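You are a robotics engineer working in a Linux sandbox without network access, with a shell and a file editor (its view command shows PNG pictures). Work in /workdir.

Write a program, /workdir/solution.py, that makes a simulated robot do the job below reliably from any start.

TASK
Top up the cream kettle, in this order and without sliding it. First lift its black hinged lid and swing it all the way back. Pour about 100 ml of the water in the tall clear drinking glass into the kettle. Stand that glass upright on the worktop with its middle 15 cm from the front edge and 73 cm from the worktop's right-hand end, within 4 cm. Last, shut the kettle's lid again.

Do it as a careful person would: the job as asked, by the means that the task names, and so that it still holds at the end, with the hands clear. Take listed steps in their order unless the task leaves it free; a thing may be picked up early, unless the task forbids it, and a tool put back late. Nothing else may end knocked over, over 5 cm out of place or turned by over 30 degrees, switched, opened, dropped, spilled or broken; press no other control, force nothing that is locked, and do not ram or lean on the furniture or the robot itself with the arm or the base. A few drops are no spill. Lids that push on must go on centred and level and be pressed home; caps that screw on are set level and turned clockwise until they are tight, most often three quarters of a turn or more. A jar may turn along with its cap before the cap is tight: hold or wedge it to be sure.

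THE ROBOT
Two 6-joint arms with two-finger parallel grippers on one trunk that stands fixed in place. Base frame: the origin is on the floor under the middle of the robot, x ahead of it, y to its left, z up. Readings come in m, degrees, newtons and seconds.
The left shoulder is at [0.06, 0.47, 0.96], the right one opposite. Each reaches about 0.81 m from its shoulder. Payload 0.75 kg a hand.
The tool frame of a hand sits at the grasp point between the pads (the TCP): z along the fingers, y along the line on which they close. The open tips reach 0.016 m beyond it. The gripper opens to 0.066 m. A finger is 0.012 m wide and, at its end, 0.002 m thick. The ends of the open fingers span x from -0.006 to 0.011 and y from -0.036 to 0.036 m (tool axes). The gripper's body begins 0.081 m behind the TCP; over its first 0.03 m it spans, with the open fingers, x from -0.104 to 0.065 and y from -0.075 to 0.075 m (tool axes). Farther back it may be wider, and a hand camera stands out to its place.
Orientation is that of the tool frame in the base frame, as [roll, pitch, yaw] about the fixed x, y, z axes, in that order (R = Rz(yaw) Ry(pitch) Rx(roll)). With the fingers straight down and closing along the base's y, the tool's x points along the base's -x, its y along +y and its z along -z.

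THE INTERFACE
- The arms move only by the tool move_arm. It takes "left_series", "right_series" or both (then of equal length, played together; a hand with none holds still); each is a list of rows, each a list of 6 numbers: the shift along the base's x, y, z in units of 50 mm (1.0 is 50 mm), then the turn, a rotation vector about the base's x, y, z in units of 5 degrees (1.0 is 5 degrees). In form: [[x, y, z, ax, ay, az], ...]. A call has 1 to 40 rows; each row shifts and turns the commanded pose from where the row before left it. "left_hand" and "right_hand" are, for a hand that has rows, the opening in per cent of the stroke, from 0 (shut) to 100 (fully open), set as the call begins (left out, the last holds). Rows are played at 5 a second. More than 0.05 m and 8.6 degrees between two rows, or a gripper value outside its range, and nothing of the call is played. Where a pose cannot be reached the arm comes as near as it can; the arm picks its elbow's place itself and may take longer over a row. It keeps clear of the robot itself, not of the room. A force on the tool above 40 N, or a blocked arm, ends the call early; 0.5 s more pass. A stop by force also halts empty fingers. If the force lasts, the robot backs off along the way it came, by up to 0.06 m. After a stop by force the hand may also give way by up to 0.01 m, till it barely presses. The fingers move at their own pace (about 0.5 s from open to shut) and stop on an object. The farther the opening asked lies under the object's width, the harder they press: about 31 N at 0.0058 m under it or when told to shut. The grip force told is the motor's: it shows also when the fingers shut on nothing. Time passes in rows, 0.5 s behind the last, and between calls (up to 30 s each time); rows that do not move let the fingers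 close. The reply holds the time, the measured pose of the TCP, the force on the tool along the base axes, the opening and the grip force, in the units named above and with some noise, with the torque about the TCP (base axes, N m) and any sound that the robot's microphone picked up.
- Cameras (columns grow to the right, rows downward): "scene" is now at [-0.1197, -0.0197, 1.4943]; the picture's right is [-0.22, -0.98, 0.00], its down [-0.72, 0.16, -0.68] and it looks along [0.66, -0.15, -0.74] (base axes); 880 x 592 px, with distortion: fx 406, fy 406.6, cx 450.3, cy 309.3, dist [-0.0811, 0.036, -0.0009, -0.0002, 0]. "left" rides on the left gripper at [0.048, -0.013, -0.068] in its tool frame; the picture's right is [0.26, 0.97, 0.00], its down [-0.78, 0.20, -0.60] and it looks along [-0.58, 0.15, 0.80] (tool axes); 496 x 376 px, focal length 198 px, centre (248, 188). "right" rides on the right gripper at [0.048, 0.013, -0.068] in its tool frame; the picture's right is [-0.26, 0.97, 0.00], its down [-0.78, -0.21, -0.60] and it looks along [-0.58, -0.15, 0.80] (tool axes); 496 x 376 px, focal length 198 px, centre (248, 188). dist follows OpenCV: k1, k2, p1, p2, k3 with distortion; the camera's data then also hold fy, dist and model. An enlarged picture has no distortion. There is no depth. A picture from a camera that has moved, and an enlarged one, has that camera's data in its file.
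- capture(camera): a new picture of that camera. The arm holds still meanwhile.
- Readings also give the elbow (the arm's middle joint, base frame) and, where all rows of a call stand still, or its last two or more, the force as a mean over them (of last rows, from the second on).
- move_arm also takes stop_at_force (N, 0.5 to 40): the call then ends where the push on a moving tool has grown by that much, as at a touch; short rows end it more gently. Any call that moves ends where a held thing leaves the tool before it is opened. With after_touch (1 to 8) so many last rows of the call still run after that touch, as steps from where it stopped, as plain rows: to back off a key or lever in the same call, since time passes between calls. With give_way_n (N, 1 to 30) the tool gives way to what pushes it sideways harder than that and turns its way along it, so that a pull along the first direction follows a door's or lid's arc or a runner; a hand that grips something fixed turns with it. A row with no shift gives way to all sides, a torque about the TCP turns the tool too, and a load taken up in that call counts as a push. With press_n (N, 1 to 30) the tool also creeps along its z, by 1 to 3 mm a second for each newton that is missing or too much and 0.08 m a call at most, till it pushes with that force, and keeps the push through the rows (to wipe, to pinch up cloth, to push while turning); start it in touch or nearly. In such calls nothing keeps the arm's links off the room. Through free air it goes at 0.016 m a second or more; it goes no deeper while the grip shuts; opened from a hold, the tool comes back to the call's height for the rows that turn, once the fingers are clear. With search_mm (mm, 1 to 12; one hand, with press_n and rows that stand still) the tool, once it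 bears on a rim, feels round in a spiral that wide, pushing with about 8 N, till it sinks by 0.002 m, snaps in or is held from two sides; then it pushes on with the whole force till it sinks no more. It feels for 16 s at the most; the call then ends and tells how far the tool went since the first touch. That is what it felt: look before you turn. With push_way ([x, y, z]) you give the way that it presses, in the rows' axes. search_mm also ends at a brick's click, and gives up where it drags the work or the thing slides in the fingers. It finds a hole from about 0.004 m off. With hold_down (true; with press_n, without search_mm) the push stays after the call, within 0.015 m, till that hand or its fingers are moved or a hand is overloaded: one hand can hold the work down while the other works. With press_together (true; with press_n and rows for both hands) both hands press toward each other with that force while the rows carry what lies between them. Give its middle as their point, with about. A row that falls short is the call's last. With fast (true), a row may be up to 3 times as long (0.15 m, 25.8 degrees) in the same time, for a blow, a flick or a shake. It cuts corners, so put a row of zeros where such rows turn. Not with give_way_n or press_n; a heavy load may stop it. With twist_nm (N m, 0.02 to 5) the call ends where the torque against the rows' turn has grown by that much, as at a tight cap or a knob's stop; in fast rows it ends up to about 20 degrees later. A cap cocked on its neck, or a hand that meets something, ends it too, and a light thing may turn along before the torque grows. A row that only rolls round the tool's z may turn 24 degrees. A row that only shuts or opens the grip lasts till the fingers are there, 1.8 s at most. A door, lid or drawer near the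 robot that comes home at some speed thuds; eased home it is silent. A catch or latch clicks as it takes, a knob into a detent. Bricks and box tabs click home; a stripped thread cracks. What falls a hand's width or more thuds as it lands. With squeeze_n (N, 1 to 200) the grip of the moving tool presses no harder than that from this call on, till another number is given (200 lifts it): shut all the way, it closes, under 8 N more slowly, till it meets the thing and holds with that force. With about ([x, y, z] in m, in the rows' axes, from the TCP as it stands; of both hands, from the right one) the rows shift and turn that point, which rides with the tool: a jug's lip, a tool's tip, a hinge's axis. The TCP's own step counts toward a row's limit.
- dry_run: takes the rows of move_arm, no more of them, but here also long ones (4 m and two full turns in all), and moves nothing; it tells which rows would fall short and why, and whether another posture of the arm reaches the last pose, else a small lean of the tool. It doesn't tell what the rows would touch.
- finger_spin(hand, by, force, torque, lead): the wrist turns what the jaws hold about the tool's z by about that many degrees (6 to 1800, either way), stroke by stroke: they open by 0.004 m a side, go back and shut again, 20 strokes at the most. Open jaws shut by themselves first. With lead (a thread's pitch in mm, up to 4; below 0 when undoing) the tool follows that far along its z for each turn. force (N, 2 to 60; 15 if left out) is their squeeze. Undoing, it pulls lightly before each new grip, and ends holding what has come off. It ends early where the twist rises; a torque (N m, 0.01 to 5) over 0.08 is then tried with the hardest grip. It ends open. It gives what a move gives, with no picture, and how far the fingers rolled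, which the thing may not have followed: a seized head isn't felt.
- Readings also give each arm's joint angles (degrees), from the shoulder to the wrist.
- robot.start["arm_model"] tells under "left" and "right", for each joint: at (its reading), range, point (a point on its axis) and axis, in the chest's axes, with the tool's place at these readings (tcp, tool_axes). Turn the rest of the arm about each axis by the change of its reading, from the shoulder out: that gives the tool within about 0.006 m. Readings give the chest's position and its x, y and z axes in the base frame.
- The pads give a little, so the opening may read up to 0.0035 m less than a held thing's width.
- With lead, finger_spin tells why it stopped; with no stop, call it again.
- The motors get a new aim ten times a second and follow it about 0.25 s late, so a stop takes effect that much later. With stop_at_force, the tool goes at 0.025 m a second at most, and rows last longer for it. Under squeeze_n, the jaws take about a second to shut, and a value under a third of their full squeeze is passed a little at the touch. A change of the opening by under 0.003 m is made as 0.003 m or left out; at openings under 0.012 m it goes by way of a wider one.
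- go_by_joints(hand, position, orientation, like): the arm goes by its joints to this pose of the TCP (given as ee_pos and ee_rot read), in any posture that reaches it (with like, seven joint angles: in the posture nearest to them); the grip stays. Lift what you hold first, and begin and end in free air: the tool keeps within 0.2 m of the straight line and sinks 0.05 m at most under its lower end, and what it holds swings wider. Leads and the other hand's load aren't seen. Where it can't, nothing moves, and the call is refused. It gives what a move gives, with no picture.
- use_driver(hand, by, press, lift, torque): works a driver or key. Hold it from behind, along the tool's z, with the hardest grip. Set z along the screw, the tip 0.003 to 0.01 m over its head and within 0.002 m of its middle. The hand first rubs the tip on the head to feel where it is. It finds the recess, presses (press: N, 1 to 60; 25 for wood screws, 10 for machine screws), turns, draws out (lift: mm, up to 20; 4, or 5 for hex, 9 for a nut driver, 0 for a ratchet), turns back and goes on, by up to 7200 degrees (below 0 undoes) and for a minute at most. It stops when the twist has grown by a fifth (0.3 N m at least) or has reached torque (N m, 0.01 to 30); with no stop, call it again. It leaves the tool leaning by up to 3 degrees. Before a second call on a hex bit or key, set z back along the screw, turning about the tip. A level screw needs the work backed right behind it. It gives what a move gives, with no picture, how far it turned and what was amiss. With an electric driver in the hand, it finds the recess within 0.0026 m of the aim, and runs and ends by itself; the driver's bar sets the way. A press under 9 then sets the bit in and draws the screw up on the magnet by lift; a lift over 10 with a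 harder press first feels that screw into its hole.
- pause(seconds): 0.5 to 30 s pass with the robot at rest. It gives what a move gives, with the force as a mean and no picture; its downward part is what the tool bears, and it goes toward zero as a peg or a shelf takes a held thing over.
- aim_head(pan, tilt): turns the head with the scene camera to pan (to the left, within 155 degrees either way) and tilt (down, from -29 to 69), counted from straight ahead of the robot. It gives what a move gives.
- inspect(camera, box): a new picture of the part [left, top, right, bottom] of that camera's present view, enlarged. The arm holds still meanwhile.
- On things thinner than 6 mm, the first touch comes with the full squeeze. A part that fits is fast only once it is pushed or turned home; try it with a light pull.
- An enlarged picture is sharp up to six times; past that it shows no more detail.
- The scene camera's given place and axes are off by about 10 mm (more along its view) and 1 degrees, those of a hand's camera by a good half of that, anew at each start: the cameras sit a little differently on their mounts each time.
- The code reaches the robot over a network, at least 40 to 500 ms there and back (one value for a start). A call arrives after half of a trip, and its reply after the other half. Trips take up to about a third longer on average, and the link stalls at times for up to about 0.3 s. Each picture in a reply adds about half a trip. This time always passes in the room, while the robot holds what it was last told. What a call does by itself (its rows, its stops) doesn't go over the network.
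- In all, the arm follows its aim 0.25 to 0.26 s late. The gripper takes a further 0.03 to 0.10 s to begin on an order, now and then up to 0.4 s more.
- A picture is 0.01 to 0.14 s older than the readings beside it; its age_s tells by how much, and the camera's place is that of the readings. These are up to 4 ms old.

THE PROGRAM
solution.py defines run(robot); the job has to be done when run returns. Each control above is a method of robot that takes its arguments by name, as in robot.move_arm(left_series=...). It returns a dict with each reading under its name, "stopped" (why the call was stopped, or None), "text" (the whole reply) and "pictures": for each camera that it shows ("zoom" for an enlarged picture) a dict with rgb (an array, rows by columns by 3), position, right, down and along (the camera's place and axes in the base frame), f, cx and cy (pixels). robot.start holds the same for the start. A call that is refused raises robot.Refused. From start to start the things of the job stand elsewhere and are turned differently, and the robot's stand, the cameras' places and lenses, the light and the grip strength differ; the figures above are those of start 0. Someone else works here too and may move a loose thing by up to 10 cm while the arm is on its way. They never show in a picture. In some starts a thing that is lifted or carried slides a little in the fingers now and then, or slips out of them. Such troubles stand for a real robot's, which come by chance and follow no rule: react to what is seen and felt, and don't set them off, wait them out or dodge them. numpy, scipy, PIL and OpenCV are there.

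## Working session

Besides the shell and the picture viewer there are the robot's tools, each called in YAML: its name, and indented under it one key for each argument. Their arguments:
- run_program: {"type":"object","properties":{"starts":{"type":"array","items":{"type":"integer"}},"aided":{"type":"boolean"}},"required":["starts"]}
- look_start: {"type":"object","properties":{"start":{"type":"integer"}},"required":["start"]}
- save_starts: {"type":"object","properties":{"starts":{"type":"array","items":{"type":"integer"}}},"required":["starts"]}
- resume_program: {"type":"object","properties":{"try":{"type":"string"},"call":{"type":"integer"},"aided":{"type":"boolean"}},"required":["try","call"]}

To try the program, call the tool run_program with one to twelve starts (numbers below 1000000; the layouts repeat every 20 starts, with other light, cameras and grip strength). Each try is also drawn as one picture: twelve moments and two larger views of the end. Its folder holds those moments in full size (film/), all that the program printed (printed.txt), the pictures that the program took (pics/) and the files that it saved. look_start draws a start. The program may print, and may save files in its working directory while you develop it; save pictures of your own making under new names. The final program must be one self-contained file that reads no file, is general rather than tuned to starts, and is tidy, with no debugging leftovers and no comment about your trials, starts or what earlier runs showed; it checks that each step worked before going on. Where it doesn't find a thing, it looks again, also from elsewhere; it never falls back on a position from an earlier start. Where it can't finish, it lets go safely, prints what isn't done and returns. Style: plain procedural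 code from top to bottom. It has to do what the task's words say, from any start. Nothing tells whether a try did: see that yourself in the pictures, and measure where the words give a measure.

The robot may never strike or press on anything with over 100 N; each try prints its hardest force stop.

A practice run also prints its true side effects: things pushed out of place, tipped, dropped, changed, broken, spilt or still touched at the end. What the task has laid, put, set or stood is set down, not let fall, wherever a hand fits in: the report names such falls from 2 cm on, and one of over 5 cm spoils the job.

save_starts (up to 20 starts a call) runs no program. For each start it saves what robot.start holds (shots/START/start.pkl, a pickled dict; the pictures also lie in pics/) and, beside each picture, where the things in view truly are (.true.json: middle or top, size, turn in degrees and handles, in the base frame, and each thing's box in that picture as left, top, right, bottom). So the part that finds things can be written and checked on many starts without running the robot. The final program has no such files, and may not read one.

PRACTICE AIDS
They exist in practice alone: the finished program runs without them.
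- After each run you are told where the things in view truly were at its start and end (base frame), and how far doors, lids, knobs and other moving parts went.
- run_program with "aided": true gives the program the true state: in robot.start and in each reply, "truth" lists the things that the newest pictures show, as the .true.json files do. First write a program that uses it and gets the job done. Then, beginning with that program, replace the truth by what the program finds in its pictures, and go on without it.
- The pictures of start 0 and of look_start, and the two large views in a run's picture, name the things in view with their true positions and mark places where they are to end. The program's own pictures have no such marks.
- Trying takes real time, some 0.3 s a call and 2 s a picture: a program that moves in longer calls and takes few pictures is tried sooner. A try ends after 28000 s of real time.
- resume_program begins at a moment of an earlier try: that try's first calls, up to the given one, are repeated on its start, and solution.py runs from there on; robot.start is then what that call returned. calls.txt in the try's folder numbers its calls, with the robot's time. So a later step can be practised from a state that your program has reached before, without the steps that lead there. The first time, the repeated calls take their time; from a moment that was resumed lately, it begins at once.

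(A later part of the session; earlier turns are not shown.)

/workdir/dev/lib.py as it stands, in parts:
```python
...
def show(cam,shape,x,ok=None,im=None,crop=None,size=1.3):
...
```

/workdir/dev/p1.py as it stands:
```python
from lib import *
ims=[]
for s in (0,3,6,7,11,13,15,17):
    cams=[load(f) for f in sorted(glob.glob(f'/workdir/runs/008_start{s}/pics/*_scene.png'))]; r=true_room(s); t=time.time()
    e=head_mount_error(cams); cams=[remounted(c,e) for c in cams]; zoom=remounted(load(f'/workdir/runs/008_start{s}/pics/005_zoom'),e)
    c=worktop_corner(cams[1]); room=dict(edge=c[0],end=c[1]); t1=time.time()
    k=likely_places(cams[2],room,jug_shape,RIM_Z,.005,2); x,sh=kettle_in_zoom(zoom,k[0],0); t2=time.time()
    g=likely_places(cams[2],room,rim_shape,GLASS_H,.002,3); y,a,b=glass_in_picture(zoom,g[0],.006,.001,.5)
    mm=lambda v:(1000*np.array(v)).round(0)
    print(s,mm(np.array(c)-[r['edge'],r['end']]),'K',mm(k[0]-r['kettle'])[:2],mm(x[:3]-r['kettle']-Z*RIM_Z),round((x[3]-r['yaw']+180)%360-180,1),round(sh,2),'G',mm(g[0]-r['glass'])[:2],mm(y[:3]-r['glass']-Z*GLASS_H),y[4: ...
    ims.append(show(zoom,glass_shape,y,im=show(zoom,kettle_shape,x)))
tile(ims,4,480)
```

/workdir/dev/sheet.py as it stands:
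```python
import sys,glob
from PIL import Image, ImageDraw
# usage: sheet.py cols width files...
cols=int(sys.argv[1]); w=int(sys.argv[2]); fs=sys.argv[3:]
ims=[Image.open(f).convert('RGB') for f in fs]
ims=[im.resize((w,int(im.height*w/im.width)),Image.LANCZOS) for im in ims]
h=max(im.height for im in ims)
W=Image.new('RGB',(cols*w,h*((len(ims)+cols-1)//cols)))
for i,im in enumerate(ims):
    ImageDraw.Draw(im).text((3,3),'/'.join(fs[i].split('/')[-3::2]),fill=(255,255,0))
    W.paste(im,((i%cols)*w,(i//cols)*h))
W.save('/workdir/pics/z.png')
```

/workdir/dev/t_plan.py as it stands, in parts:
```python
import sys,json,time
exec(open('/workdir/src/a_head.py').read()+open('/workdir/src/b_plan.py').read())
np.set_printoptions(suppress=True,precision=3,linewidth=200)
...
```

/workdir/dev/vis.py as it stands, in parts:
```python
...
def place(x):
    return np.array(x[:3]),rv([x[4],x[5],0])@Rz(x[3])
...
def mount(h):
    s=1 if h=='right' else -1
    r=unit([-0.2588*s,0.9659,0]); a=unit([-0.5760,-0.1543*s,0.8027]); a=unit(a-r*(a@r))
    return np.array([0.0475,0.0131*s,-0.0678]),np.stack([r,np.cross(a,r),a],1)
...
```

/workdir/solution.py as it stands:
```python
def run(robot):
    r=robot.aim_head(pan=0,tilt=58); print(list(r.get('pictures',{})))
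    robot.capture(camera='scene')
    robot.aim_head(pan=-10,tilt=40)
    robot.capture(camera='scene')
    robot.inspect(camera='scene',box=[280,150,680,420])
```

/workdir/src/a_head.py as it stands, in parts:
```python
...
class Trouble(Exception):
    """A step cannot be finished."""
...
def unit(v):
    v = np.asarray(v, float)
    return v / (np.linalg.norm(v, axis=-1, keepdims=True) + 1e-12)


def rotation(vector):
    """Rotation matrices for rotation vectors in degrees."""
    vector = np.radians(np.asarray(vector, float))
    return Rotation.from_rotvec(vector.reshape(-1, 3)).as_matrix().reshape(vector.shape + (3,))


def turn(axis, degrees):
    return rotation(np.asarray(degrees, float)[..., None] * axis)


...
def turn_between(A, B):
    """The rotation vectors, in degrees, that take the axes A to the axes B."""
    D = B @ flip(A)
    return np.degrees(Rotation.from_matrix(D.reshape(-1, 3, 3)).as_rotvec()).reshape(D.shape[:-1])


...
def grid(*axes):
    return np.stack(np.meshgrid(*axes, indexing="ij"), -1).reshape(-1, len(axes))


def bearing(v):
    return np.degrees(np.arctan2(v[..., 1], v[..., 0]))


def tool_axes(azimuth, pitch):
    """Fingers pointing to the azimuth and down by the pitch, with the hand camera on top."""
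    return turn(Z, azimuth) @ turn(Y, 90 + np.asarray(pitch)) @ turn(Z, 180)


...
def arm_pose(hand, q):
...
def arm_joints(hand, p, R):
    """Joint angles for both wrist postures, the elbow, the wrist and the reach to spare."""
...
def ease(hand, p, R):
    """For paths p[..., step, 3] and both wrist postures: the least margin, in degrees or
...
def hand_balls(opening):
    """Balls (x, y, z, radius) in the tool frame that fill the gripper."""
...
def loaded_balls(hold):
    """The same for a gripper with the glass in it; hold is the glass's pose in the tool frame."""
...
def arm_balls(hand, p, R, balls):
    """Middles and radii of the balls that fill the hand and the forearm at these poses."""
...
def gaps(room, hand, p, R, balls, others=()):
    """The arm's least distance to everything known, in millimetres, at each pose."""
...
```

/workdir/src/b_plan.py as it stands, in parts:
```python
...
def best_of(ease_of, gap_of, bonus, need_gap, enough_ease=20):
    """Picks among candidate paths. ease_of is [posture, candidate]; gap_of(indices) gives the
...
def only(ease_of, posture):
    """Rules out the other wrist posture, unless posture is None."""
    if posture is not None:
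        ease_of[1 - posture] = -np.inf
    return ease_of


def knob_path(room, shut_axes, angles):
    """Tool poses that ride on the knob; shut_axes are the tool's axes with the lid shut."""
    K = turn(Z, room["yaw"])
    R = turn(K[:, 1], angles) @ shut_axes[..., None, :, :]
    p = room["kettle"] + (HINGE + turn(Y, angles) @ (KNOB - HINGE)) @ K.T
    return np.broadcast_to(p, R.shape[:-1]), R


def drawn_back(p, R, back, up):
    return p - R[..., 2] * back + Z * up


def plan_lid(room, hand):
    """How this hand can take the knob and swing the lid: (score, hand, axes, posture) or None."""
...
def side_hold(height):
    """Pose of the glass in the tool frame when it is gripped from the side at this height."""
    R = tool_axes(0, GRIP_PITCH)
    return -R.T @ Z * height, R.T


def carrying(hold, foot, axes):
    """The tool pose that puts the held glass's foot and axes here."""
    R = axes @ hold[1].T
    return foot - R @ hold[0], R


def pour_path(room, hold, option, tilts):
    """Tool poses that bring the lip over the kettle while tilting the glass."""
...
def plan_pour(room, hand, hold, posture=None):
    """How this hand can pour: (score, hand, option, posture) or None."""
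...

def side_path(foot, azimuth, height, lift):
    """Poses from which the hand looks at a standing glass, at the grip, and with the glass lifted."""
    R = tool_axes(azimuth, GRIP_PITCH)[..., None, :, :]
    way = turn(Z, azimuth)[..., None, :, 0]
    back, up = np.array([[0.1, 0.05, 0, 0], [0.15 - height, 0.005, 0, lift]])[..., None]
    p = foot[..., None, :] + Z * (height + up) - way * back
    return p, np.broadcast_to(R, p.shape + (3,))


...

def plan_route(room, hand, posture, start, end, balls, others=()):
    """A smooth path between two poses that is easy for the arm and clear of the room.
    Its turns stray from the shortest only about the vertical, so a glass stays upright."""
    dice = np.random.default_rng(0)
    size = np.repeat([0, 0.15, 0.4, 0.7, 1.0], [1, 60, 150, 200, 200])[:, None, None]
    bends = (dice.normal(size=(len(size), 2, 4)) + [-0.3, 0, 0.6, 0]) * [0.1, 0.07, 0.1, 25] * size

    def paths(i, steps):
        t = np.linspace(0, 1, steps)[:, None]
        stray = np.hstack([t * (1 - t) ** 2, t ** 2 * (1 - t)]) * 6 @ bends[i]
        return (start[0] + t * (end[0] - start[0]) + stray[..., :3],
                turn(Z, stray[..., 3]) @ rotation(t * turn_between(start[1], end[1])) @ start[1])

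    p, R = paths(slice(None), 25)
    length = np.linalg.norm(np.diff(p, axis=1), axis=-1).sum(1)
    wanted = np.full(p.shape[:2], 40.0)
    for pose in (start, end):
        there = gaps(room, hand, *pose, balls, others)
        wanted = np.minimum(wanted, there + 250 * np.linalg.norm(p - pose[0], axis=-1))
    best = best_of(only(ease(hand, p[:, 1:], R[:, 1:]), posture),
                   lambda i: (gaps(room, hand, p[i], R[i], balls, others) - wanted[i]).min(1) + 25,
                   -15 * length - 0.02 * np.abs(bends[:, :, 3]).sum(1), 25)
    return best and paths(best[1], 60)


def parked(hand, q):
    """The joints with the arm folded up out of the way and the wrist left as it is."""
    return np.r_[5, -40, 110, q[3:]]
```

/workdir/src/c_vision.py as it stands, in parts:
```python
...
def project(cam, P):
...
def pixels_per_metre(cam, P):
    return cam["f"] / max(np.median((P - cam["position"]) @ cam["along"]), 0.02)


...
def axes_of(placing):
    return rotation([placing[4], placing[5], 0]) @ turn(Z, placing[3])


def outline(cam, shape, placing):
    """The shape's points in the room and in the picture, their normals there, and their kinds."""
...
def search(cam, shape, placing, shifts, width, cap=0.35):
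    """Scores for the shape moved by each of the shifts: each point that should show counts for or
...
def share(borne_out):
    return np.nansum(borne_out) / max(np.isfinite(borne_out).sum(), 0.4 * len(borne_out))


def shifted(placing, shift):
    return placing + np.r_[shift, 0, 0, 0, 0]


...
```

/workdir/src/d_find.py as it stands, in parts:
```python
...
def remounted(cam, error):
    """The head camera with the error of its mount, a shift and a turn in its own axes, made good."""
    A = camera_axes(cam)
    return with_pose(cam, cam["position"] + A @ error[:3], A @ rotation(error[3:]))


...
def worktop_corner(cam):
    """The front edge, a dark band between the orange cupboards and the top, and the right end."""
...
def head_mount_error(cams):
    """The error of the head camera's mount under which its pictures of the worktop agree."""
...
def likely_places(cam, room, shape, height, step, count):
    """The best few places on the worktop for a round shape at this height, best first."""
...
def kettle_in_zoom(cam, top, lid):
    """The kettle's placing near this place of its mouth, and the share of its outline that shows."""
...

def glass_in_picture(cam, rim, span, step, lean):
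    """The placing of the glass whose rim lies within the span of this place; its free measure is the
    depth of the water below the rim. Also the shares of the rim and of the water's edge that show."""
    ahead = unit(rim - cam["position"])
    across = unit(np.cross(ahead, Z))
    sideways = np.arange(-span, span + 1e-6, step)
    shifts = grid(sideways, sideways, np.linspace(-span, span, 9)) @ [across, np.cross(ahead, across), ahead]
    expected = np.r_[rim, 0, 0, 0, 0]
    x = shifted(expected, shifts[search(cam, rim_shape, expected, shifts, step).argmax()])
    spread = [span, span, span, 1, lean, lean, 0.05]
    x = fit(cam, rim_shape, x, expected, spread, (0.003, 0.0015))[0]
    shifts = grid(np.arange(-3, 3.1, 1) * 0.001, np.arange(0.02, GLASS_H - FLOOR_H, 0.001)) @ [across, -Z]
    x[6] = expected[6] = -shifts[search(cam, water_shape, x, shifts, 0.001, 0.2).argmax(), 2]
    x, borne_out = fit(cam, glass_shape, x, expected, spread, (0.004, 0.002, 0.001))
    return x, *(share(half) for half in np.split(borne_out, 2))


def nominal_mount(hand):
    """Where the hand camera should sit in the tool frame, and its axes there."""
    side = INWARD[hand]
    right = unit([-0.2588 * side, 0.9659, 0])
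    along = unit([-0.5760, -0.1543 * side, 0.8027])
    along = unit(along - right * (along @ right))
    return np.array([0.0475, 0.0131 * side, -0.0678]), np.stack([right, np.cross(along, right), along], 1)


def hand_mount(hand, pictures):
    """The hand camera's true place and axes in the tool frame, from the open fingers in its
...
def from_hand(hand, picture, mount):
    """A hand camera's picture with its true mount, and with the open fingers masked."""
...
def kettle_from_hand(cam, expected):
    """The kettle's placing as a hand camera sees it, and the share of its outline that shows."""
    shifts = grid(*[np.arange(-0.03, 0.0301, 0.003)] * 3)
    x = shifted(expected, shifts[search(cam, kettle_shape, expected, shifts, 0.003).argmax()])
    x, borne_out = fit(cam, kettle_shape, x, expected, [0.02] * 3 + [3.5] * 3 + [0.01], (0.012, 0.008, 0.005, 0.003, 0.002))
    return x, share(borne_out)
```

```bash
cd /workdir && python3 - <<'E'
s=open('/workdir/src/d_find.py').read()
a=s.index('def glass_in_picture'); b=s.index('def nominal_mount')
s=s[:a]+'''def around(cam, place, span, step):
    """Shifts within the span: fine across the line of sight to this place, coarse along it."""
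    ahead = unit(place - cam["position"])
    across = unit(np.cross(ahead, Z))
    sideways = np.arange(-span, span + 1e-6, step)
    return grid(sideways, sideways, np.linspace(-span, span, 11)) @ [across, np.cross(ahead, across), ahead]


def glass_in_zoom(cam, rim, span, lean):
    """The placing of the glass whose rim lies within the span of this place; its free measure is the
    depth of the water below the rim. Also the shares of the rim and of the water's edge that show."""
    expected = np.r_[rim, 0, 0, 0, 0]
    shifts = around(cam, rim, span, 0.001)
    x = shifted(expected, shifts[search(cam, rim_shape, expected, shifts, 0.001).argmax()])
    spread = [span, span, span, 1, lean, lean, 0.05]
    x = fit(cam, rim_shape, x, expected, spread, (0.003, 0.0015))[0]
    across = unit(np.cross(rim - cam["position"], Z))
    shifts = grid(np.linspace(-0.002, 0.002, 9) * lean, np.arange(0.02, GLASS_H - FLOOR_H, 0.001)) @ [across, -Z]
    x[6] = expected[6] = -shifts[search(cam, water_shape, x, shifts, 0.001, 0.2).argmax(), 2]
    x, borne_out = fit(cam, glass_shape, x, expected, spread, (0.006, 0.003, 0.002, 0.001))
    return x, *(share(half) for half in np.split(borne_out, 2))


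def glass_from_hand(cam, expected, span):
    """The same from a hand camera, for a glass whose water level is known."""
    shifts = around(cam, expected[:3], span, 0.0015)
    spread = [span, span, span, 1, 3, 3, 0.002]
    fits = []
    for shape in (rim_shape, water_shape):
        x = shifted(expected, shifts[search(cam, shape, expected, shifts, 0.0015, 0.25).argmax()])
        x, borne_out = fit(cam, glass_shape, x, expected, spread, (0.006, 0.004, 0.002, 0.001))
        fits.append((x, *(share(half) for half in np.split(borne_out, 2))))
    return max(fits, key=lambda f: f[1] + f[2])


'''+s[b:]
open('/workdir/src/d_find.py','w').write(s)
s=open('/workdir/src/b_plan.py').read()
a=s.index('def side_path'); b=s.index('def plan_route')
s=s[:a]+'''def side_path(foot, azimuth, height):
    """Poses from which the hand looks at an upright glass, far and near, and the grip itself."""
    R = tool_axes(azimuth, GRIP_PITCH)[..., None, :, :]
    back, up = np.array([[0.09, 0.045, 0], [0.16, height + 0.003, height]])[..., None]
    p = foot[..., None, :] + Z * up - turn(Z, azimuth)[..., None, :, 0] * back
    return p, np.broadcast_to(R, p.shape + (3,))


def plan_side_grip(room, hand, foot, height, posture=None):
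    """The azimuth from which this hand takes or leaves a glass on the worktop, and the posture."""
    offsets = np.arange(0, 76, 5.)
    azimuths = bearing(foot - SHOULDER[hand]) + INWARD[hand] * offsets
    p, R = side_path(foot, azimuths, height)
    p, R = np.hstack([p, p[:, -1:] + Z * 0.05]), np.hstack([R, R[:, -1:]])
    bare = {**room, "glass": None}
    best = best_of(only(ease(hand, p, R), posture),
                   lambda i: gaps(bare, hand, p[i], R[i], hand_balls(0.066)).min(1),
                   -0.05 * np.abs(offsets - 30), 30)
    return best and (azimuths[best[1]], best[2])


def plan_handover(room, hold, posture, height, taker_posture):
    """Where the right hand holds the glass out for the left: its foot, and the two hands' azimuths."""
    options = grid(np.arange(0.2, 0.45, 0.03), np.arange(-0.1, 0.15, 0.04), np.arange(0.96, 1.25, 0.04),
                   np.arange(70, 111, 10.), (-15, 0, 15))
    foot, azimuth, facing = options[:, :3], options[:, 3], options[:, 3] - 180 + options[:, 4]
    giver = carrying(hold, foot, turn(Z, azimuth))
    giver = np.stack([giver[0], drawn_back(*giver, 0.06, 0)], 1), np.stack([giver[1]] * 2, 1)
    taker = side_path(foot, facing, height)
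    margins = np.minimum(only(ease("left", *taker), taker_posture), ease("right", *giver)[posture])

    def gap_of(i):
        return np.minimum(gaps(room, "right", giver[0][i], giver[1][i], loaded_balls(hold)).min(1),
                          gaps(room, "left", taker[0][i], taker[1][i], hand_balls(0.066)).min(1))

    bonus = 30 * np.minimum(foot[:, 0] - room["edge"], 0.06) - 20 * foot[:, 2] - 0.1 * np.abs(options[:, 4])
    best = best_of(margins, gap_of, bonus, 45)
    return best and (foot[best[1]], azimuth[best[1]], facing[best[1]], best[2])


'''+s[b:]
s=s.replace('''def parked(hand, q):
    """The joints with the arm folded up out of the way and the wrist left as it is."""
    return np.r_[5, -40, 110, q[3:]]''','''def folded(q):
    """The joints with the arm folded up out of the way and the wrist left as it is."""
    return np.r_[5, -40, 110, q[3:]]


def held_at_tilt(degrees):
    """Millilitres that stay in the glass at this tilt."""
    across = np.linspace(-1, 1, 201) * BORE_R
    depth = np.clip(GLASS_H - FLOOR_H - (BORE_R - across) * np.tan(np.radians(degrees))[..., None], 0, None)
    return 1e6 * (depth * 2 * np.sqrt(BORE_R ** 2 - across ** 2)).sum(-1) * BORE_R / 100


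def tilt_that_leaves(millilitres):
    tilts = np.linspace(88, 0, 177)
    return np.interp(millilitres, held_at_tilt(tilts), tilts)


def volume_at(depth):
    """Millilitres in the upright glass when the water lies this far below the rim."""
    return 1e6 * np.pi * BORE_R ** 2 * (GLASS_H - FLOOR_H - depth)''')
open('/workdir/src/b_plan.py','w').write(s)
E
cat > src/e_move.py <<'E'


# ---------------------------------------------------------------- moving and looking

def call(bot, name, **arguments):
    """Calls the robot, and keeps its readings and what it heard."""
    reply = getattr(bot["robot"], name)(**arguments)
    bot["now"] = {**bot["now"], **reply}
    bot["heard"] += [line for line in reply["text"].splitlines() if "heard" in line]
    return reply


def pose(bot, hand):
    return (np.array(bot["now"][hand + "_ee_pos"]),
            Rotation.from_euler("xyz", bot["now"][hand + "_ee_rot"], degrees=True).as_matrix())


def joints(bot, hand):
    return np.delete(bot["now"][hand + "_joint angles"], 2)


def posture_of(bot, hand):
    return int(joints(bot, hand)[4] < 0)


def width(bot, hand):
    return bot["now"][hand + "_gripper_width"]


def follow(bot, hand, p, R, speed=0.03, rate=6.0):
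    """Takes the tool from where it is through the poses, easing in and out.
    speed and rate are the metres and degrees that a row may have."""
    here, axes = pose(bot, hand)
    p, R = np.vstack([here, p]), np.concatenate([axes[None], np.reshape(R, (-1, 3, 3))])
    shifts, turns = np.diff(p, axis=0), turn_between(R[:-1], R[1:])
    effort = np.maximum(np.linalg.norm(shifts, axis=1) / speed, np.linalg.norm(turns, axis=1) / rate) + 1e-6
    count = int(effort.sum() + min(effort.sum(), 2)) + 1
    pace = np.minimum(np.minimum(np.arange(count) + 1, count - np.arange(count)), 3)
    at = np.interp(np.cumsum(np.r_[0, pace]) / pace.sum() * effort.sum(), np.cumsum(np.r_[0, effort]), np.arange(len(p)))
    k = np.minimum(at.astype(int), len(shifts) - 1)
    part = (at - k)[:, None]
    P, Q = p[k] + part * shifts[k], rotation(part * turns[k]) @ R[k]
    rows = np.hstack([np.diff(P, axis=0) / 0.05, turn_between(Q[:-1], Q[1:]) / 5])
    for first in range(0, len(rows), 40):
        stopped = call(bot, "move_arm", **{hand + "_series": rows[first:first + 40].tolist()})["stopped"]
        if stopped:
            raise Trouble(f"the {hand} arm was stopped: {stopped}")
    if np.linalg.norm(pose(bot, hand)[0] - p[-1]) > 0.035:
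        raise Trouble(f"the {hand} arm did not get where it was sent")


def settle(bot, hand, p, R, within=0.0012, tries=4, speed=0.015):
    """Goes to the pose and makes up for the joints' friction and sag."""
    for _ in range(tries):
        here, axes = pose(bot, hand)
        if np.linalg.norm(p - here) < within and np.linalg.norm(turn_between(axes, R)) < 800 * within:
            break
        follow(bot, hand, p, R, speed, 4.0)


def set_grip(bot, hand, opening, squeeze=200):
    call(bot, "move_arm", **{hand + "_series": [[0.0] * 6] * 4, hand + "_hand": opening}, squeeze_n=squeeze)


def other_arm(bot, hand):
    """The other arm as balls to keep clear of."""
    other = OTHER[hand]
    return list(zip(*arm_balls(other, *pose(bot, other), hand_balls(width(bot, other)))))


def travel(bot, room, hand, end, hold=None, posture=None):
    """Moves through free air to the pose; an empty hand first changes its wrist posture if need be."""
    if hold is None:
        wanted = arm_joints(hand, *end)[0][posture_of(bot, hand) if posture is None else posture]
        if np.abs(wanted - joints(bot, hand))[3:].max() > 60 or wanted[4] * joints(bot, hand)[4] < 0:
            fold(bot, room, hand)
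            p, R = arm_pose(hand, folded(wanted))
            call(bot, "go_by_joints", hand=hand, position=p.tolist(), like=np.insert(folded(wanted), 2, 0).tolist(),
                 orientation=Rotation.from_matrix(R).as_euler("xyz", degrees=True).tolist())
    fly(bot, room, hand, end, hold)


def fly(bot, room, hand, end, hold=None):
    balls = hand_balls(width(bot, hand)) if hold is None else loaded_balls(hold)
    route = plan_route(room, hand, posture_of(bot, hand), pose(bot, hand), end, balls, other_arm(bot, hand))
    if route is None:
        raise Trouble(f"the {hand} arm has no clear way")
    follow(bot, hand, route[0][1:], route[1][1:], 0.035 if hold is None else 0.022)


def fold(bot, room, hand):
    """Takes an empty hand up and back, clear of the work and of the head camera's view."""
    q = joints(bot, hand)
    if np.abs(folded(q) - q).max() > 25:
        fly(bot, room, hand, arm_pose(hand, folded(q)))


def head_picture(bot):
    bot["view"] = remounted(call(bot, "capture", camera="scene")["pictures"]["scene"], bot["head"])
    return bot["view"]


def aim_head(bot, pan, tilt):
    call(bot, "aim_head", pan=float(pan), tilt=float(tilt))
    return head_picture(bot)


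def head_zoom(bot, place, reach):
    """An enlarged picture of all within the reach of this place."""
    for _ in range(2):
        view = bot["view"]
        middle, half = project(view, place), reach * pixels_per_metre(view, place[None])
        size = np.array(view["rgb"].shape[1::-1])
        if (middle > half).all() and (middle < size - half).all():
            break
        way = unit(place - view["position"])
        aim_head(bot, bearing(way), np.clip(-np.degrees(np.arcsin(way[2])), -25, 65))
    box = np.r_[np.maximum(middle - half, 0), np.minimum(middle + half, size)]
    return remounted(call(bot, "inspect", camera="scene", box=[int(v) for v in box])["pictures"]["zoom"], bot["head"])


def hand_picture(bot, hand):
    """A picture from the open hand. The first few also tell how its camera is mounted."""
    picture = call(bot, "capture", camera=hand)["pictures"][hand]
    if bot["mount"][hand][2] < 0.85:
        bot["fingers"][hand].append(picture)
        tried = [hand_mount(hand, pictures) for pictures in (bot["fingers"][hand], [picture])]
        bot["mount"][hand] = max(tried + [bot["mount"][hand]], key=lambda mount: mount[2])
        dbg('mount', hand, bot["mount"][hand][0] - nominal_mount(hand)[0], [t[2] for t in tried])
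    return from_hand(hand, picture, bot["mount"][hand])


def offset_of(bot, hand, seen, expected):
    """How far the tool's read place lies from its true one, and the turn from its true axes to its
    read ones, given where its camera sees a thing whose true placing is the expected one."""
    turned = axes_of(seen) @ axes_of(expected).T
    here = pose(bot, hand)[0]
    return here - expected[:3] - turned.T @ (here - seen[:3]), turned
E
cat > src/f_job.py <<'E'


# ---------------------------------------------------------------- the steps of the job

HEAD_POSES = ((-10, 38), (-25, 45), (10, 45), (-15, 28))


def survey(bot):
    """Calibrates the head camera and finds the worktop's corner."""
    cams = [aim_head(bot, *aim) for aim in ((15, 56), (-25, 56), HEAD_POSES[0])]
    bot["head"] = head_mount_error(cams)
    bot["view"] = remounted(cams[2], bot["head"])
    corner = worktop_corner(remounted(cams[1], bot["head"]))
    for aim in HEAD_POSES:
        corner = corner or worktop_corner(aim_head(bot, aim[0] - 10, aim[1] + 15))
    if not corner:
        raise Trouble("the worktop's corner was not found")
    dbg('corner', corner, 'head', bot['head'])
    return {"edge": corner[0], "end": corner[1], "kettle": None, "yaw": 0.0, "lid": 0.0, "glass": None}


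def views(bot):
    """A new picture, and then more from other head poses for as long as they are asked for."""
    yield head_picture(bot)
    for aim in HEAD_POSES[::-1]:
        yield aim_head(bot, *aim)


def find_kettle(bot, room):
    for view in views(bot):
        for top in likely_places(view, room, jug_shape, RIM_Z, 0.005, 2):
            zoom = head_zoom(bot, top - Z * 0.08, 0.16)
            x, shown = kettle_in_zoom(zoom, top, room["lid"])
            dbg('kettle', x, shown, pic=(zoom, kettle_shape, x))
            if shown > 0.5:
                room.update(kettle=np.r_[x[:2], WORKTOP_Z], yaw=x[3])
                return
    raise Trouble("the kettle was not found")


def find_glass(bot, room):
    for view in views(bot):
        for rim in likely_places(view, room, rim_shape, GLASS_H, 0.002, 3):
            zoom = head_zoom(bot, rim - Z * 0.06, 0.1)
            x, rim_shown, water_shown = glass_in_zoom(zoom, rim, 0.006, 0.5)
            dbg('glass', x, rim_shown, water_shown, volume_at(x[6]), pic=(zoom, glass_shape, x))
            if rim_shown > 0.5 and water_shown > 0.4:
                room.update(glass=np.r_[x[:2], WORKTOP_Z], depth=x[6])
                return
    raise Trouble("the glass was not found")


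def swing_lid(bot, room, goal):
    """Takes the lid by its knob and swings it to the goal angle."""
    plans = [plan for plan in (plan_lid(room, hand) for hand in HANDS) if plan]
    if not plans:
        raise Trouble("neither hand can reach the lid's knob")
    _, hand, axes, posture = max(plans, key=lambda plan: plan[0])
    lid = room["lid"]
    knob, R = (part[0] for part in knob_path(room, axes, [lid]))
    rise = R[:, 0] if lid else Z
    expected = np.r_[room["kettle"] + Z * RIM_Z, room["yaw"], 0, 0, lid]
    travel(bot, room, hand, (knob - R[:, 2] * 0.06 + rise * 0.035, R), posture=posture)
    for back, up in ((0.04, 0.025), (0, 0)):
        cam = hand_picture(bot, hand)
        seen, shown = kettle_from_hand(cam, expected)
        off, turned = offset_of(bot, hand, seen, expected)
        dbg('knob look', hand, shown, off, turn_between(np.eye(3), turned), pic=(cam, kettle_shape, seen))
        if shown < 0.45:
            raise Trouble("the kettle is not where it was")
        settle(bot, hand, knob + off - R[:, 2] * back + rise * up, turned @ R, 0.003 if back else 0.0012)
    set_grip(bot, hand, 0, 5)
    dbg('knob grip', width(bot, hand))
    if not 0.012 < width(bot, hand) < 0.03:
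        raise Trouble("the lid's knob was missed")
    here, held = pose(bot, hand)
    p, Q = knob_path(room, axes, np.linspace(lid, goal, 22)[1:])
    follow(bot, hand, p + here - knob, held @ R.T @ Q if False else Q @ R.T @ held, 0.012, 4.0)
    dbg('swung', width(bot, hand), bot['heard'])
    set_grip(bot, hand, 100)
    room["lid"] = LID_OPEN if goal > 45 else 0.0
    here, R = pose(bot, hand)
    follow(bot, hand, here - R[:, 2] * 0.06 + R[:, 0] * 0.025, R)
    dbg('released', bot['heard'])
    fold(bot, room, hand)


def reach_for_glass(bot, room, hand, foot, azimuth, height):
    """From the far looking pose, lines the open fingers up with the upright glass and grips it."""
    p, R = side_path(foot, azimuth, height)
    expected = np.r_[foot + Z * GLASS_H, 0, 0, 0, room["depth"]]
    guess, span = expected, 0.024
    for k in (1, 1, 2):
        cam = hand_picture(bot, hand)
        seen, rim_shown, water_shown = glass_from_hand(cam, guess, span)
        off, turned = offset_of(bot, hand, seen, expected)
        dbg('glass look', hand, rim_shown, water_shown, off, turn_between(np.eye(3), turned), seen[6], pic=(cam, glass_shape, seen))
        if max(rim_shown, water_shown) < 0.45:
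            raise Trouble("the glass is not where it was")
        settle(bot, hand, p[k] + off, turned @ R[k], tries=4 if k == 1 else 2, speed=0.012)
        guess, span = shifted(expected, off), 0.009
    dbg('at glass', pose(bot, hand)[0] - p[2] - off, bot['now'][hand + '_ft_force'])
    set_grip(bot, hand, 0)
    dbg('glass grip', width(bot, hand), bot['now'][hand + '_grasp_force'])
    if not 0.052 < width(bot, hand) < 0.0645:
        raise Trouble("the glass was missed")


def look_at_held_glass(bot, room, hand, hold):
    """Measures the upright glass in the hand: returns the hold as it is, and notes the water level."""
    p, R = pose(bot, hand)
    rim = p + R @ (hold[0] + hold[1] @ Z * GLASS_H)
    zoom = head_zoom(bot, rim - Z * 0.06, 0.105)
    x, rim_shown, water_shown = glass_in_zoom(zoom, rim, 0.025, 3)
    dbg('held', hand, x[:3] - rim, x[4:], rim_shown, water_shown, volume_at(x[6]), pic=(zoom, glass_shape, x))
    if rim_shown < 0.4 or water_shown < 0.3:
        return None
    room["depth"] = x[6]
    axes = axes_of(x) @ turn(Z, bearing(R[:, 2]))
    return R.T @ (x[:3] - axes[:, 2] * GLASS_H - p), R.T @ axes


def pick_up_glass(bot, room, hand, height, posture):
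    plan = plan_side_grip(room, hand, room["glass"], height, posture)
    if not plan:
        raise Trouble("the glass is out of reach")
    p, R = side_path(room["glass"], plan[0], height)
    travel(bot, room, hand, (p[0], R[0]), posture=plan[1])
    reach_for_glass(bot, room, hand, room["glass"], plan[0], height)
    here, R = pose(bot, hand)
    room["glass"] = None
    follow(bot, hand, here + Z * 0.04, R, 0.008)
    return look_at_held_glass(bot, room, hand, side_hold(height)) or side_hold(height)


def hand_over(bot, room, hold, height, posture):
    plan = plan_handover(room, hold, posture_of(bot, "right"), height, posture)
    if not plan:
        raise Trouble("there is no room to pass the glass from hand to hand")
    dbg('handover', plan)
    foot, azimuth, facing, posture = plan
    travel(bot, room, "right", carrying(hold, foot, turn(Z, azimuth)), hold)
    for _ in range(2):
        settle(bot, "right", *carrying(hold, foot, turn(Z, azimuth)), 0.003)
        hold = look_at_held_glass(bot, room, "right", hold) or hold
    p, R = pose(bot, "right")
    foot = p + R @ hold[0]
    p, R = side_path(foot, facing, height)
    travel(bot, {**room, "glass": foot}, "left", (p[0], R[0]), posture=posture)
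    reach_for_glass(bot, room, "left", foot, facing, height)
    set_grip(bot, "right", 100)
    here, R = pose(bot, "right")
    follow(bot, "right", here - turn(Z, bearing(R[:, 2]))[:, 0] * 0.075, R, 0.012)
    fold(bot, {**room, "glass": foot}, "right")
    return look_at_held_glass(bot, room, "left", side_hold(height)) or side_hold(height)


def pour(bot, room, hand, hold):
    full, lag = room["full"], 0.0
    plan = plan_pour(room, hand, hold, posture_of(bot, hand))
    if not plan:
        raise Trouble("the kettle cannot be reached with the glass")
    option = plan[2]
    dbg('pour plan', plan)
    travel(bot, room, hand, [part[0] for part in pour_path(room, hold, option, [0])], hold)
    hold = look_at_held_glass(bot, room, hand, hold) or hold
    for share_of_all in (0.55, 1, 1):
        left = volume_at(room["depth"])
        if full - left > POUR_ML - 10:
            break
        tilt, brim = tilt_that_leaves(full - share_of_all * POUR_ML) + lag, tilt_that_leaves(left) + lag - 8
        follow(bot, hand, *pour_path(room, hold, option, np.linspace(0, brim, 20)), 0.02, 5.0)
        follow(bot, hand, *pour_path(room, hold, option, np.linspace(brim, tilt, 8)[1:]), 0.004, 0.8)
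        call(bot, "pause", seconds=1.0); dbg('pouring', tilt, pic=(head_zoom(bot, room['kettle'] + Z * .25, .15), None, None))
        call(bot, "pause", seconds=2.0)
        dbg('tilt err', turn_between(pour_path(room, hold, option, [tilt])[1][0], pose(bot, hand)[1]), bot['heard'])
        follow(bot, hand, *pour_path(room, hold, option, np.linspace(tilt, 0, 24)[1:]), 0.02, 5.0)
        look_at_held_glass(bot, room, hand, hold)
        lag = tilt - tilt_that_leaves(volume_at(room["depth"]))
        dbg('poured', full - volume_at(room['depth']), 'lag', lag)
    return hold


def set_down(bot, room, hand, hold, foot):
    height = -(hold[1].T @ hold[0])[2]
    plan = plan_side_grip(room, hand, foot, height, posture_of(bot, hand))
    if not plan:
        raise Trouble("the glass's place is out of reach")
    axes = turn(Z, plan[0])
    travel(bot, room, hand, carrying(hold, foot + Z * 0.045, axes), hold)
    for above in (0.02, -0.003):
        hold = look_at_held_glass(bot, room, hand, hold) or hold
        settle(bot, hand, *carrying(hold, foot + Z * above, axes), 0.002, 2, 0.005)
    dbg('down', pose(bot, hand)[0] - carrying(hold, foot, axes)[0], bot['now'][hand + '_ft_force'])
    look_at_held_glass(bot, room, hand, hold)
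    set_grip(bot, hand, 100)
    here, R = pose(bot, hand)
    follow(bot, hand, here - axes[:, 0] * 0.07 + Z * 0.005, R, 0.01)
    room["glass"] = foot
    fold(bot, room, hand)


def run(robot):
    bot = {"robot": robot, "now": robot.start, "heard": [], "head": np.zeros(6),
           "mount": {hand: (*nominal_mount(hand), 0.0) for hand in HANDS},
           "fingers": {hand: [robot.start["pictures"][hand]] for hand in HANDS}}
    room = survey(bot)
    find_kettle(bot, room)
    find_glass(bot, room)
    swing_lid(bot, room, LID_OPEN + 2)
    find_kettle(bot, room)
    find_glass(bot, room)
    room["full"] = volume_at(room["depth"])
    plans = [plan for plan in (plan_pour({**room, "glass": None}, hand, side_hold(LOW_GRIP)) for hand in HANDS) if plan]
    _, pourer, _, posture = max(plans, key=lambda plan: plan[0])
    if pourer == "right":
        hold = pick_up_glass(bot, room, "right", LOW_GRIP, posture)
        hold = pour(bot, room, "right", hold)
        hold = hand_over(bot, room, hold, HIGH_GRIP, None)
    else:
        hold = pick_up_glass(bot, room, "right", HIGH_GRIP, None)
        hold = hand_over(bot, room, hold, LOW_GRIP, posture)
        hold = pour(bot, room, "left", hold)
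    set_down(bot, room, "left", hold, np.array([room["edge"] + GOAL_FROM_EDGE, room["end"] + GOAL_FROM_END, WORKTOP_Z]))
    find_glass(bot, room)
    dbg('poured in all', room['full'] - volume_at(room['depth']))
    find_kettle(bot, room)
    swing_lid(bot, room, 2)
    find_kettle(bot, room)
E
cat > src/z_dbg.py <<'E'


_n=[0]; _calls=[0]; _log=[]
_call=call
def call(bot,name,**a):
    _calls[0]+=1; r=_call(bot,name,**a)
    if r.get('stopped'): dbg('STOPPED',name,r['stopped'])
    return r
def dbg(*a,pic=None):
    np.set_printoptions(suppress=True,precision=4,linewidth=200)
    t=' '.join((str(round(float(v),3)) if isinstance(v,(float,np.floating)) else str(v)) for v in a).replace('np.float64','').replace('array','')
    if pic:
        _n[0]+=1; cam,shape,x=pic; im=np.clip(255*(cam['rgb']/255)**0.75,0,255).astype(np.uint8)
        if shape:
            P,uv,n,shows,line=outline(cam,shape,x)
            for u in uv[shows]:
                if np.all(np.abs(u)<5000): cv2.circle(im,tuple(int(v) for v in np.round(u*16)),int(im.shape[1]/32),(0,255,0),-1,cv2.LINE_AA,4)
        cv2.imwrite(f'd{_n[0]:02d}_{a[0].replace(" ","_")}.jpg',im[...,::-1]); t=f'd{_n[0]:02d} '+t
        import pickle; pickle.dump(({k:v for k,v in cam.items() if k not in('shades','rgb')},x,_calls[0]),open(f'd{_n[0]:02d}.pkl','wb'))
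    with open('log.txt','a') as f: f.write(f'[{_calls[0]}] {t}\n')
E
cat > src/mk.sh <<'E'
#!/bin/bash
cd /workdir/src && cat [a-z]_*.py > ../solution.py && python3 -m py_compile ../solution.py
E
chmod +x src/mk.sh && src/mk.sh; cd dev && sed -i 's/glass_in_picture(zoom,g\[0\],.006,.001,.5)/glass_in_zoom(zoom,g[0],.006,.5)/' p1.py && python3 p1.py | cut -c60-
```

```text
[-3.  1.  0.] [-0.0092 -0.0788  0.0745] 1.0 0.85 [0.1 0.3 0.5]
 -1. -1.] [-0.0933  0.0448  0.0799] 0.96 0.92 [0.1 0.3 0.4]
 [-1.  1. -1.] [ 0.0806 -0.0118  0.0813] 0.9 0.79 [0.1 0.3 0.5]
0. -2.] [ 0.0575 -0.043   0.0789] 1.0 0.92 [0.1 0.3 0.6]
[-2. -1. -0.] [-0.1145  0.0311  0.0721] 0.94 0.85 [0.1 0.3 0.6]
-2. -0.  1.] [-0.0354 -0.1383  0.0603] 0.96 0.83 [0.1 0.3 0.5]
 [-2. -3. -1.] [0.0458 0.0823 0.0714] 1.0 0.98 [0.1 0.3 0.6]
-2.  1. -1.] [-0.1055 -0.0172  0.0807] 0.94 0.9 [0.1 0.3 0.5]
```

run_program:
  starts: [0]

```text
start 0: the program crashed; ended at 134 s after 75 calls; force stops 0; side effects: shelf highball glass is still touched; picture: runs/009_start0/film.png
truly, at the start (base frame, m): kettle lid middle [0.438, -0.089, 1.109], turned to -0.0 degrees (shut 0.0, open 82.0); tall glass middle [0.45, -0.25, 0.985], turned -62.0 degrees; kettle middle [0.449, -0.063, 1.008], turned 68.0 degrees; deep worktop top [0.67, 0.12, 0.91], turned -90.0 degrees; dirty teaspoon middle [0.6, 0.34, 0.917], turned -78.0 degrees
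truly, at the end (base frame, m): kettle lid middle [0.456, -0.041, 1.166], turned to 81.8 degrees (shut 0.0, open 82.0); tall glass middle [0.289, 0.14, 1.041], turned -28.0 degrees; kettle middle [0.45, -0.062, 1.008], turned 71.0 degrees; deep worktop top [0.67, 0.12, 0.91], turned -90.0 degrees; kettle switch middle [0.549, -0.07, 0.932], turned to 0.0 degrees (shut 0.0, open 14.0); dirty teaspoon middle [0.6, 0.34, 0.917], turned -78.0 degrees
truly, parts that move: kettle lid turns from 0 (shut) to 82 (open) degrees: -0 at the start, -0 to 82 on the way, 81.8 at the end; tea drawer slides from 0 (shut) to 400 (open) mm: 0 at the start, 0 to 0 on the way, 0 at the end; kettle switch turns from 0 (shut) to 14 (open) degrees: 0 at the start, 0 to 0 on the way, 0 at the end
Traceback (most recent call last):
  File "solution.py", line 1172, in run
    hold = hand_over(bot, room, hold, HIGH_GRIP, None)
  File "solution.py", line 1103, in hand_over
    reach_for_glass(bot, room, "left", foot, facing, height)
    ~~~~~~~~~~~~~~~^^^^^^^^^^^^^^^^^^^^^^^^^^^^^^^^^^^^^^^^^
  File "solution.py", line 1052, in reach_for_glass
    raise Trouble("the glass is not where it was")
<run_path>.Trouble: the glass is not where it was
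```

```bash
cd /workdir && cat runs/009_start0/log.txt && python3 dev/sheet.py 5 384 runs/009_start0/d*.jpg
```

```text
[6] corner ((0.29100000000000015), (-0.5779999999999997)) head [ 0.0041 -0.0051  0.0102 -0.1106  0.5436  0.3426]
[8] d01 kettle [ 0.4379 -0.0926  1.1047 68.1986  0.2006 -0.1638  0.    ] 0.751
[10] d02 glass [ 0.4486 -0.2493  1.0595  0.0001  0.0136 -0.0635  0.0748] 0.938 0.896 161.017
[13] mount left [-0.0018  0.0017 -0.0033] [(1.0), (0.881578947368421)]
[13] d03 knob look left 0.582 [-0.0081 -0.0125  0.0075] [ 1.6458 -2.1434 -0.0308]
[18] d04 knob look left 0.711 [-0.0098 -0.0138  0.0072] [ 3.0845 -2.8594 -2.5435]
[22] knob grip 0.02
[23] swung 0.019 []
[25] released []
[28] d05 kettle [ 0.4402 -0.0916  1.1057 71.3714  0.0182 -0.0617 82.0001] 0.759
[30] d06 glass [ 0.4485 -0.2493  1.0595  0.0002 -0.0032 -0.0643  0.0748] 0.958 0.896 161.0
[33] mount right [ 0.0008  0.0015 -0.0053] [(1.0), (0.9868421052631579)]
[33] d07 glass look right 0.896 0.562 [-0.0014  0.0001 -0.0022] [-2.0825 -0.728  -0.0002] 0.075
[37] d08 glass look right 0.312 0.75 [-0.0025  0.0004 -0.0026] [-1.4653 -0.0131  0.0002] 0.075
[40] d09 glass look right 0.312 0.771 [-0.0024  0.0006 -0.003 ] [-1.38   -0.2257  0.0004] 0.075
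[42] at glass [ 0.0006 -0.0008 -0.001 ] [-10.3, -4.9, 0.3]
[43] glass grip 0.059 31.4
[45] d10 held right [ 0.0115 -0.0075 -0.0041] [0.0011 1.4787 0.0756] 0.875 0.583 158.904
[45] pour plan ((-2.376715389181049), 'right', ([ 54.8629,  -1.    , -20.    ,   0.018 ,   0.065 ,   0.    ,   0.14  ]), np.int64(0))
[47] d11 held right [-0.009   0.0014 -0.0035] [-0.8709 -0.7672  0.0852] 0.792 0.438 134.083
[51] d12 pouring 74.815
[52] tilt err [ 0.5074 -0.4539  0.7046] []
[54] d13 held right [ 0.0053 -0.0015 -0.0012] [-0.9203  0.0453  0.0633] 0.729 0.167 190.65
[54] poured 26.916 lag 2.936
[58] d14 pouring 82.738
[59] tilt err [ 0.0818 -0.2405  1.2716] []
[61] d15 held right [-0.002  -0.0034  0.0008] [ 1.9205 -0.7279  0.0628] 0.75 0.229 192.012
[61] poured 26.916 lag 10.859
[65] d16 pouring 90.662
[66] tilt err [ 0.5953 -0.4687  0.814 ] []
[68] d17 held right [-0.0006 -0.0041  0.0004] [ 1.9809 -0.5322  0.0707] 0.771 0.229 171.452
[68] poured 26.916 lag 18.783
[68] handover (([0.29, 0.14, 0.96]), (90.0), (-90.0), np.int64(0))
[71] d18 held right [ 0.0007 -0.0072  0.0012] [ 2.6521 -0.1901  0.0852] 0.812 0.146 133.983
[72] d19 held right [ 0.     -0.0074  0.0016] [ 2.5264 -0.6679  0.0846] 0.854 0.167 135.536
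[75] d20 glass look left 0.125 0.417 [-0.0244 -0.0184 -0.0233] [-0.3667  0.7133  0.    ] 0.085
```

View /workdir/pics/z.png

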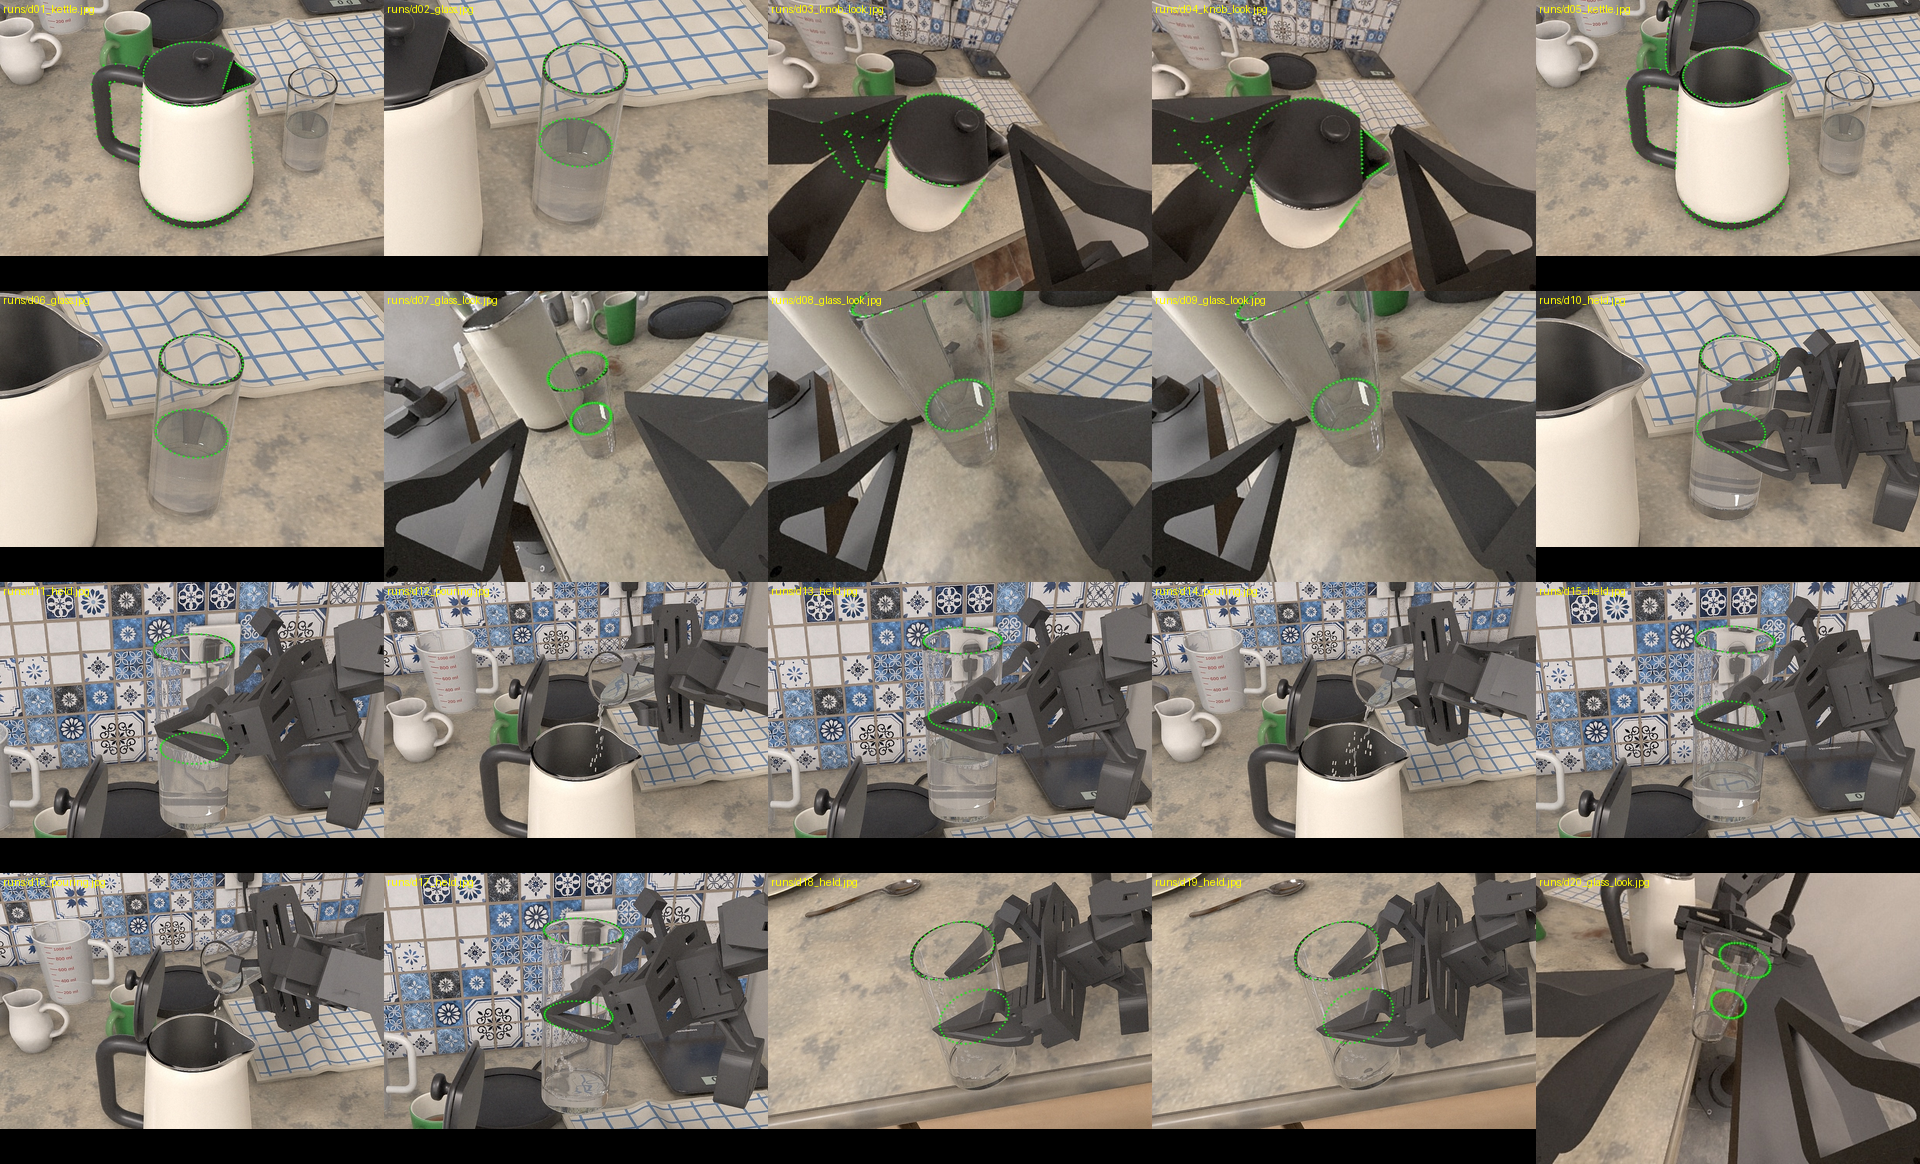

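```bash
cd /workdir && ls runs/009_start0/pics | grep png | tr '\n' ' ' && python3 - <<'E'
from PIL import Image
import glob
P='/workdir/runs/009_start0/pics/'
def f(n): return glob.glob(P+f'{n:03d}_*.png')[0]
W=Image.new('RGB',(1900,1180))
for k,n in enumerate((45,47,54,61,68)):
    im=Image.open(f(n)); W.paste(im.crop((300,40,680,587)),(k*380,0))
W.paste(Image.open(f(58)).crop((200,50,760,587)),(0,590)); W.paste(Image.open(f(72)).crop((300,40,760,587)),(560,590))
W.paste(Image.open(f(75)).crop((120,0,420,200)).resize((880,587),Image.LANCZOS),(1020,590))
W.save('/workdir/pics/z.png')
E
```

```text
000_left.png 000_right.png 000_scene.png 002_scene.png 004_scene.png 006_scene.png 007_scene.png 008_zoom.png 009_scene.png 010_zoom.png 014_left.png 019_left.png 032_scene.png 033_zoom.png 034_scene.png 035_zoom.png 039_right.png 043_right.png 047_right.png 053_zoom.png 056_zoom.png 061_zoom.png 065_zoom.png 070_zoom.png 074_zoom.png 079_zoom.png 083_zoom.png 087_zoom.png 088_zoom.png 092_left.png Traceback (most recent call last):
  File "<stdin>", line 7, in <module>
  File "<stdin>", line 4, in f
IndexError: list index out of range
```

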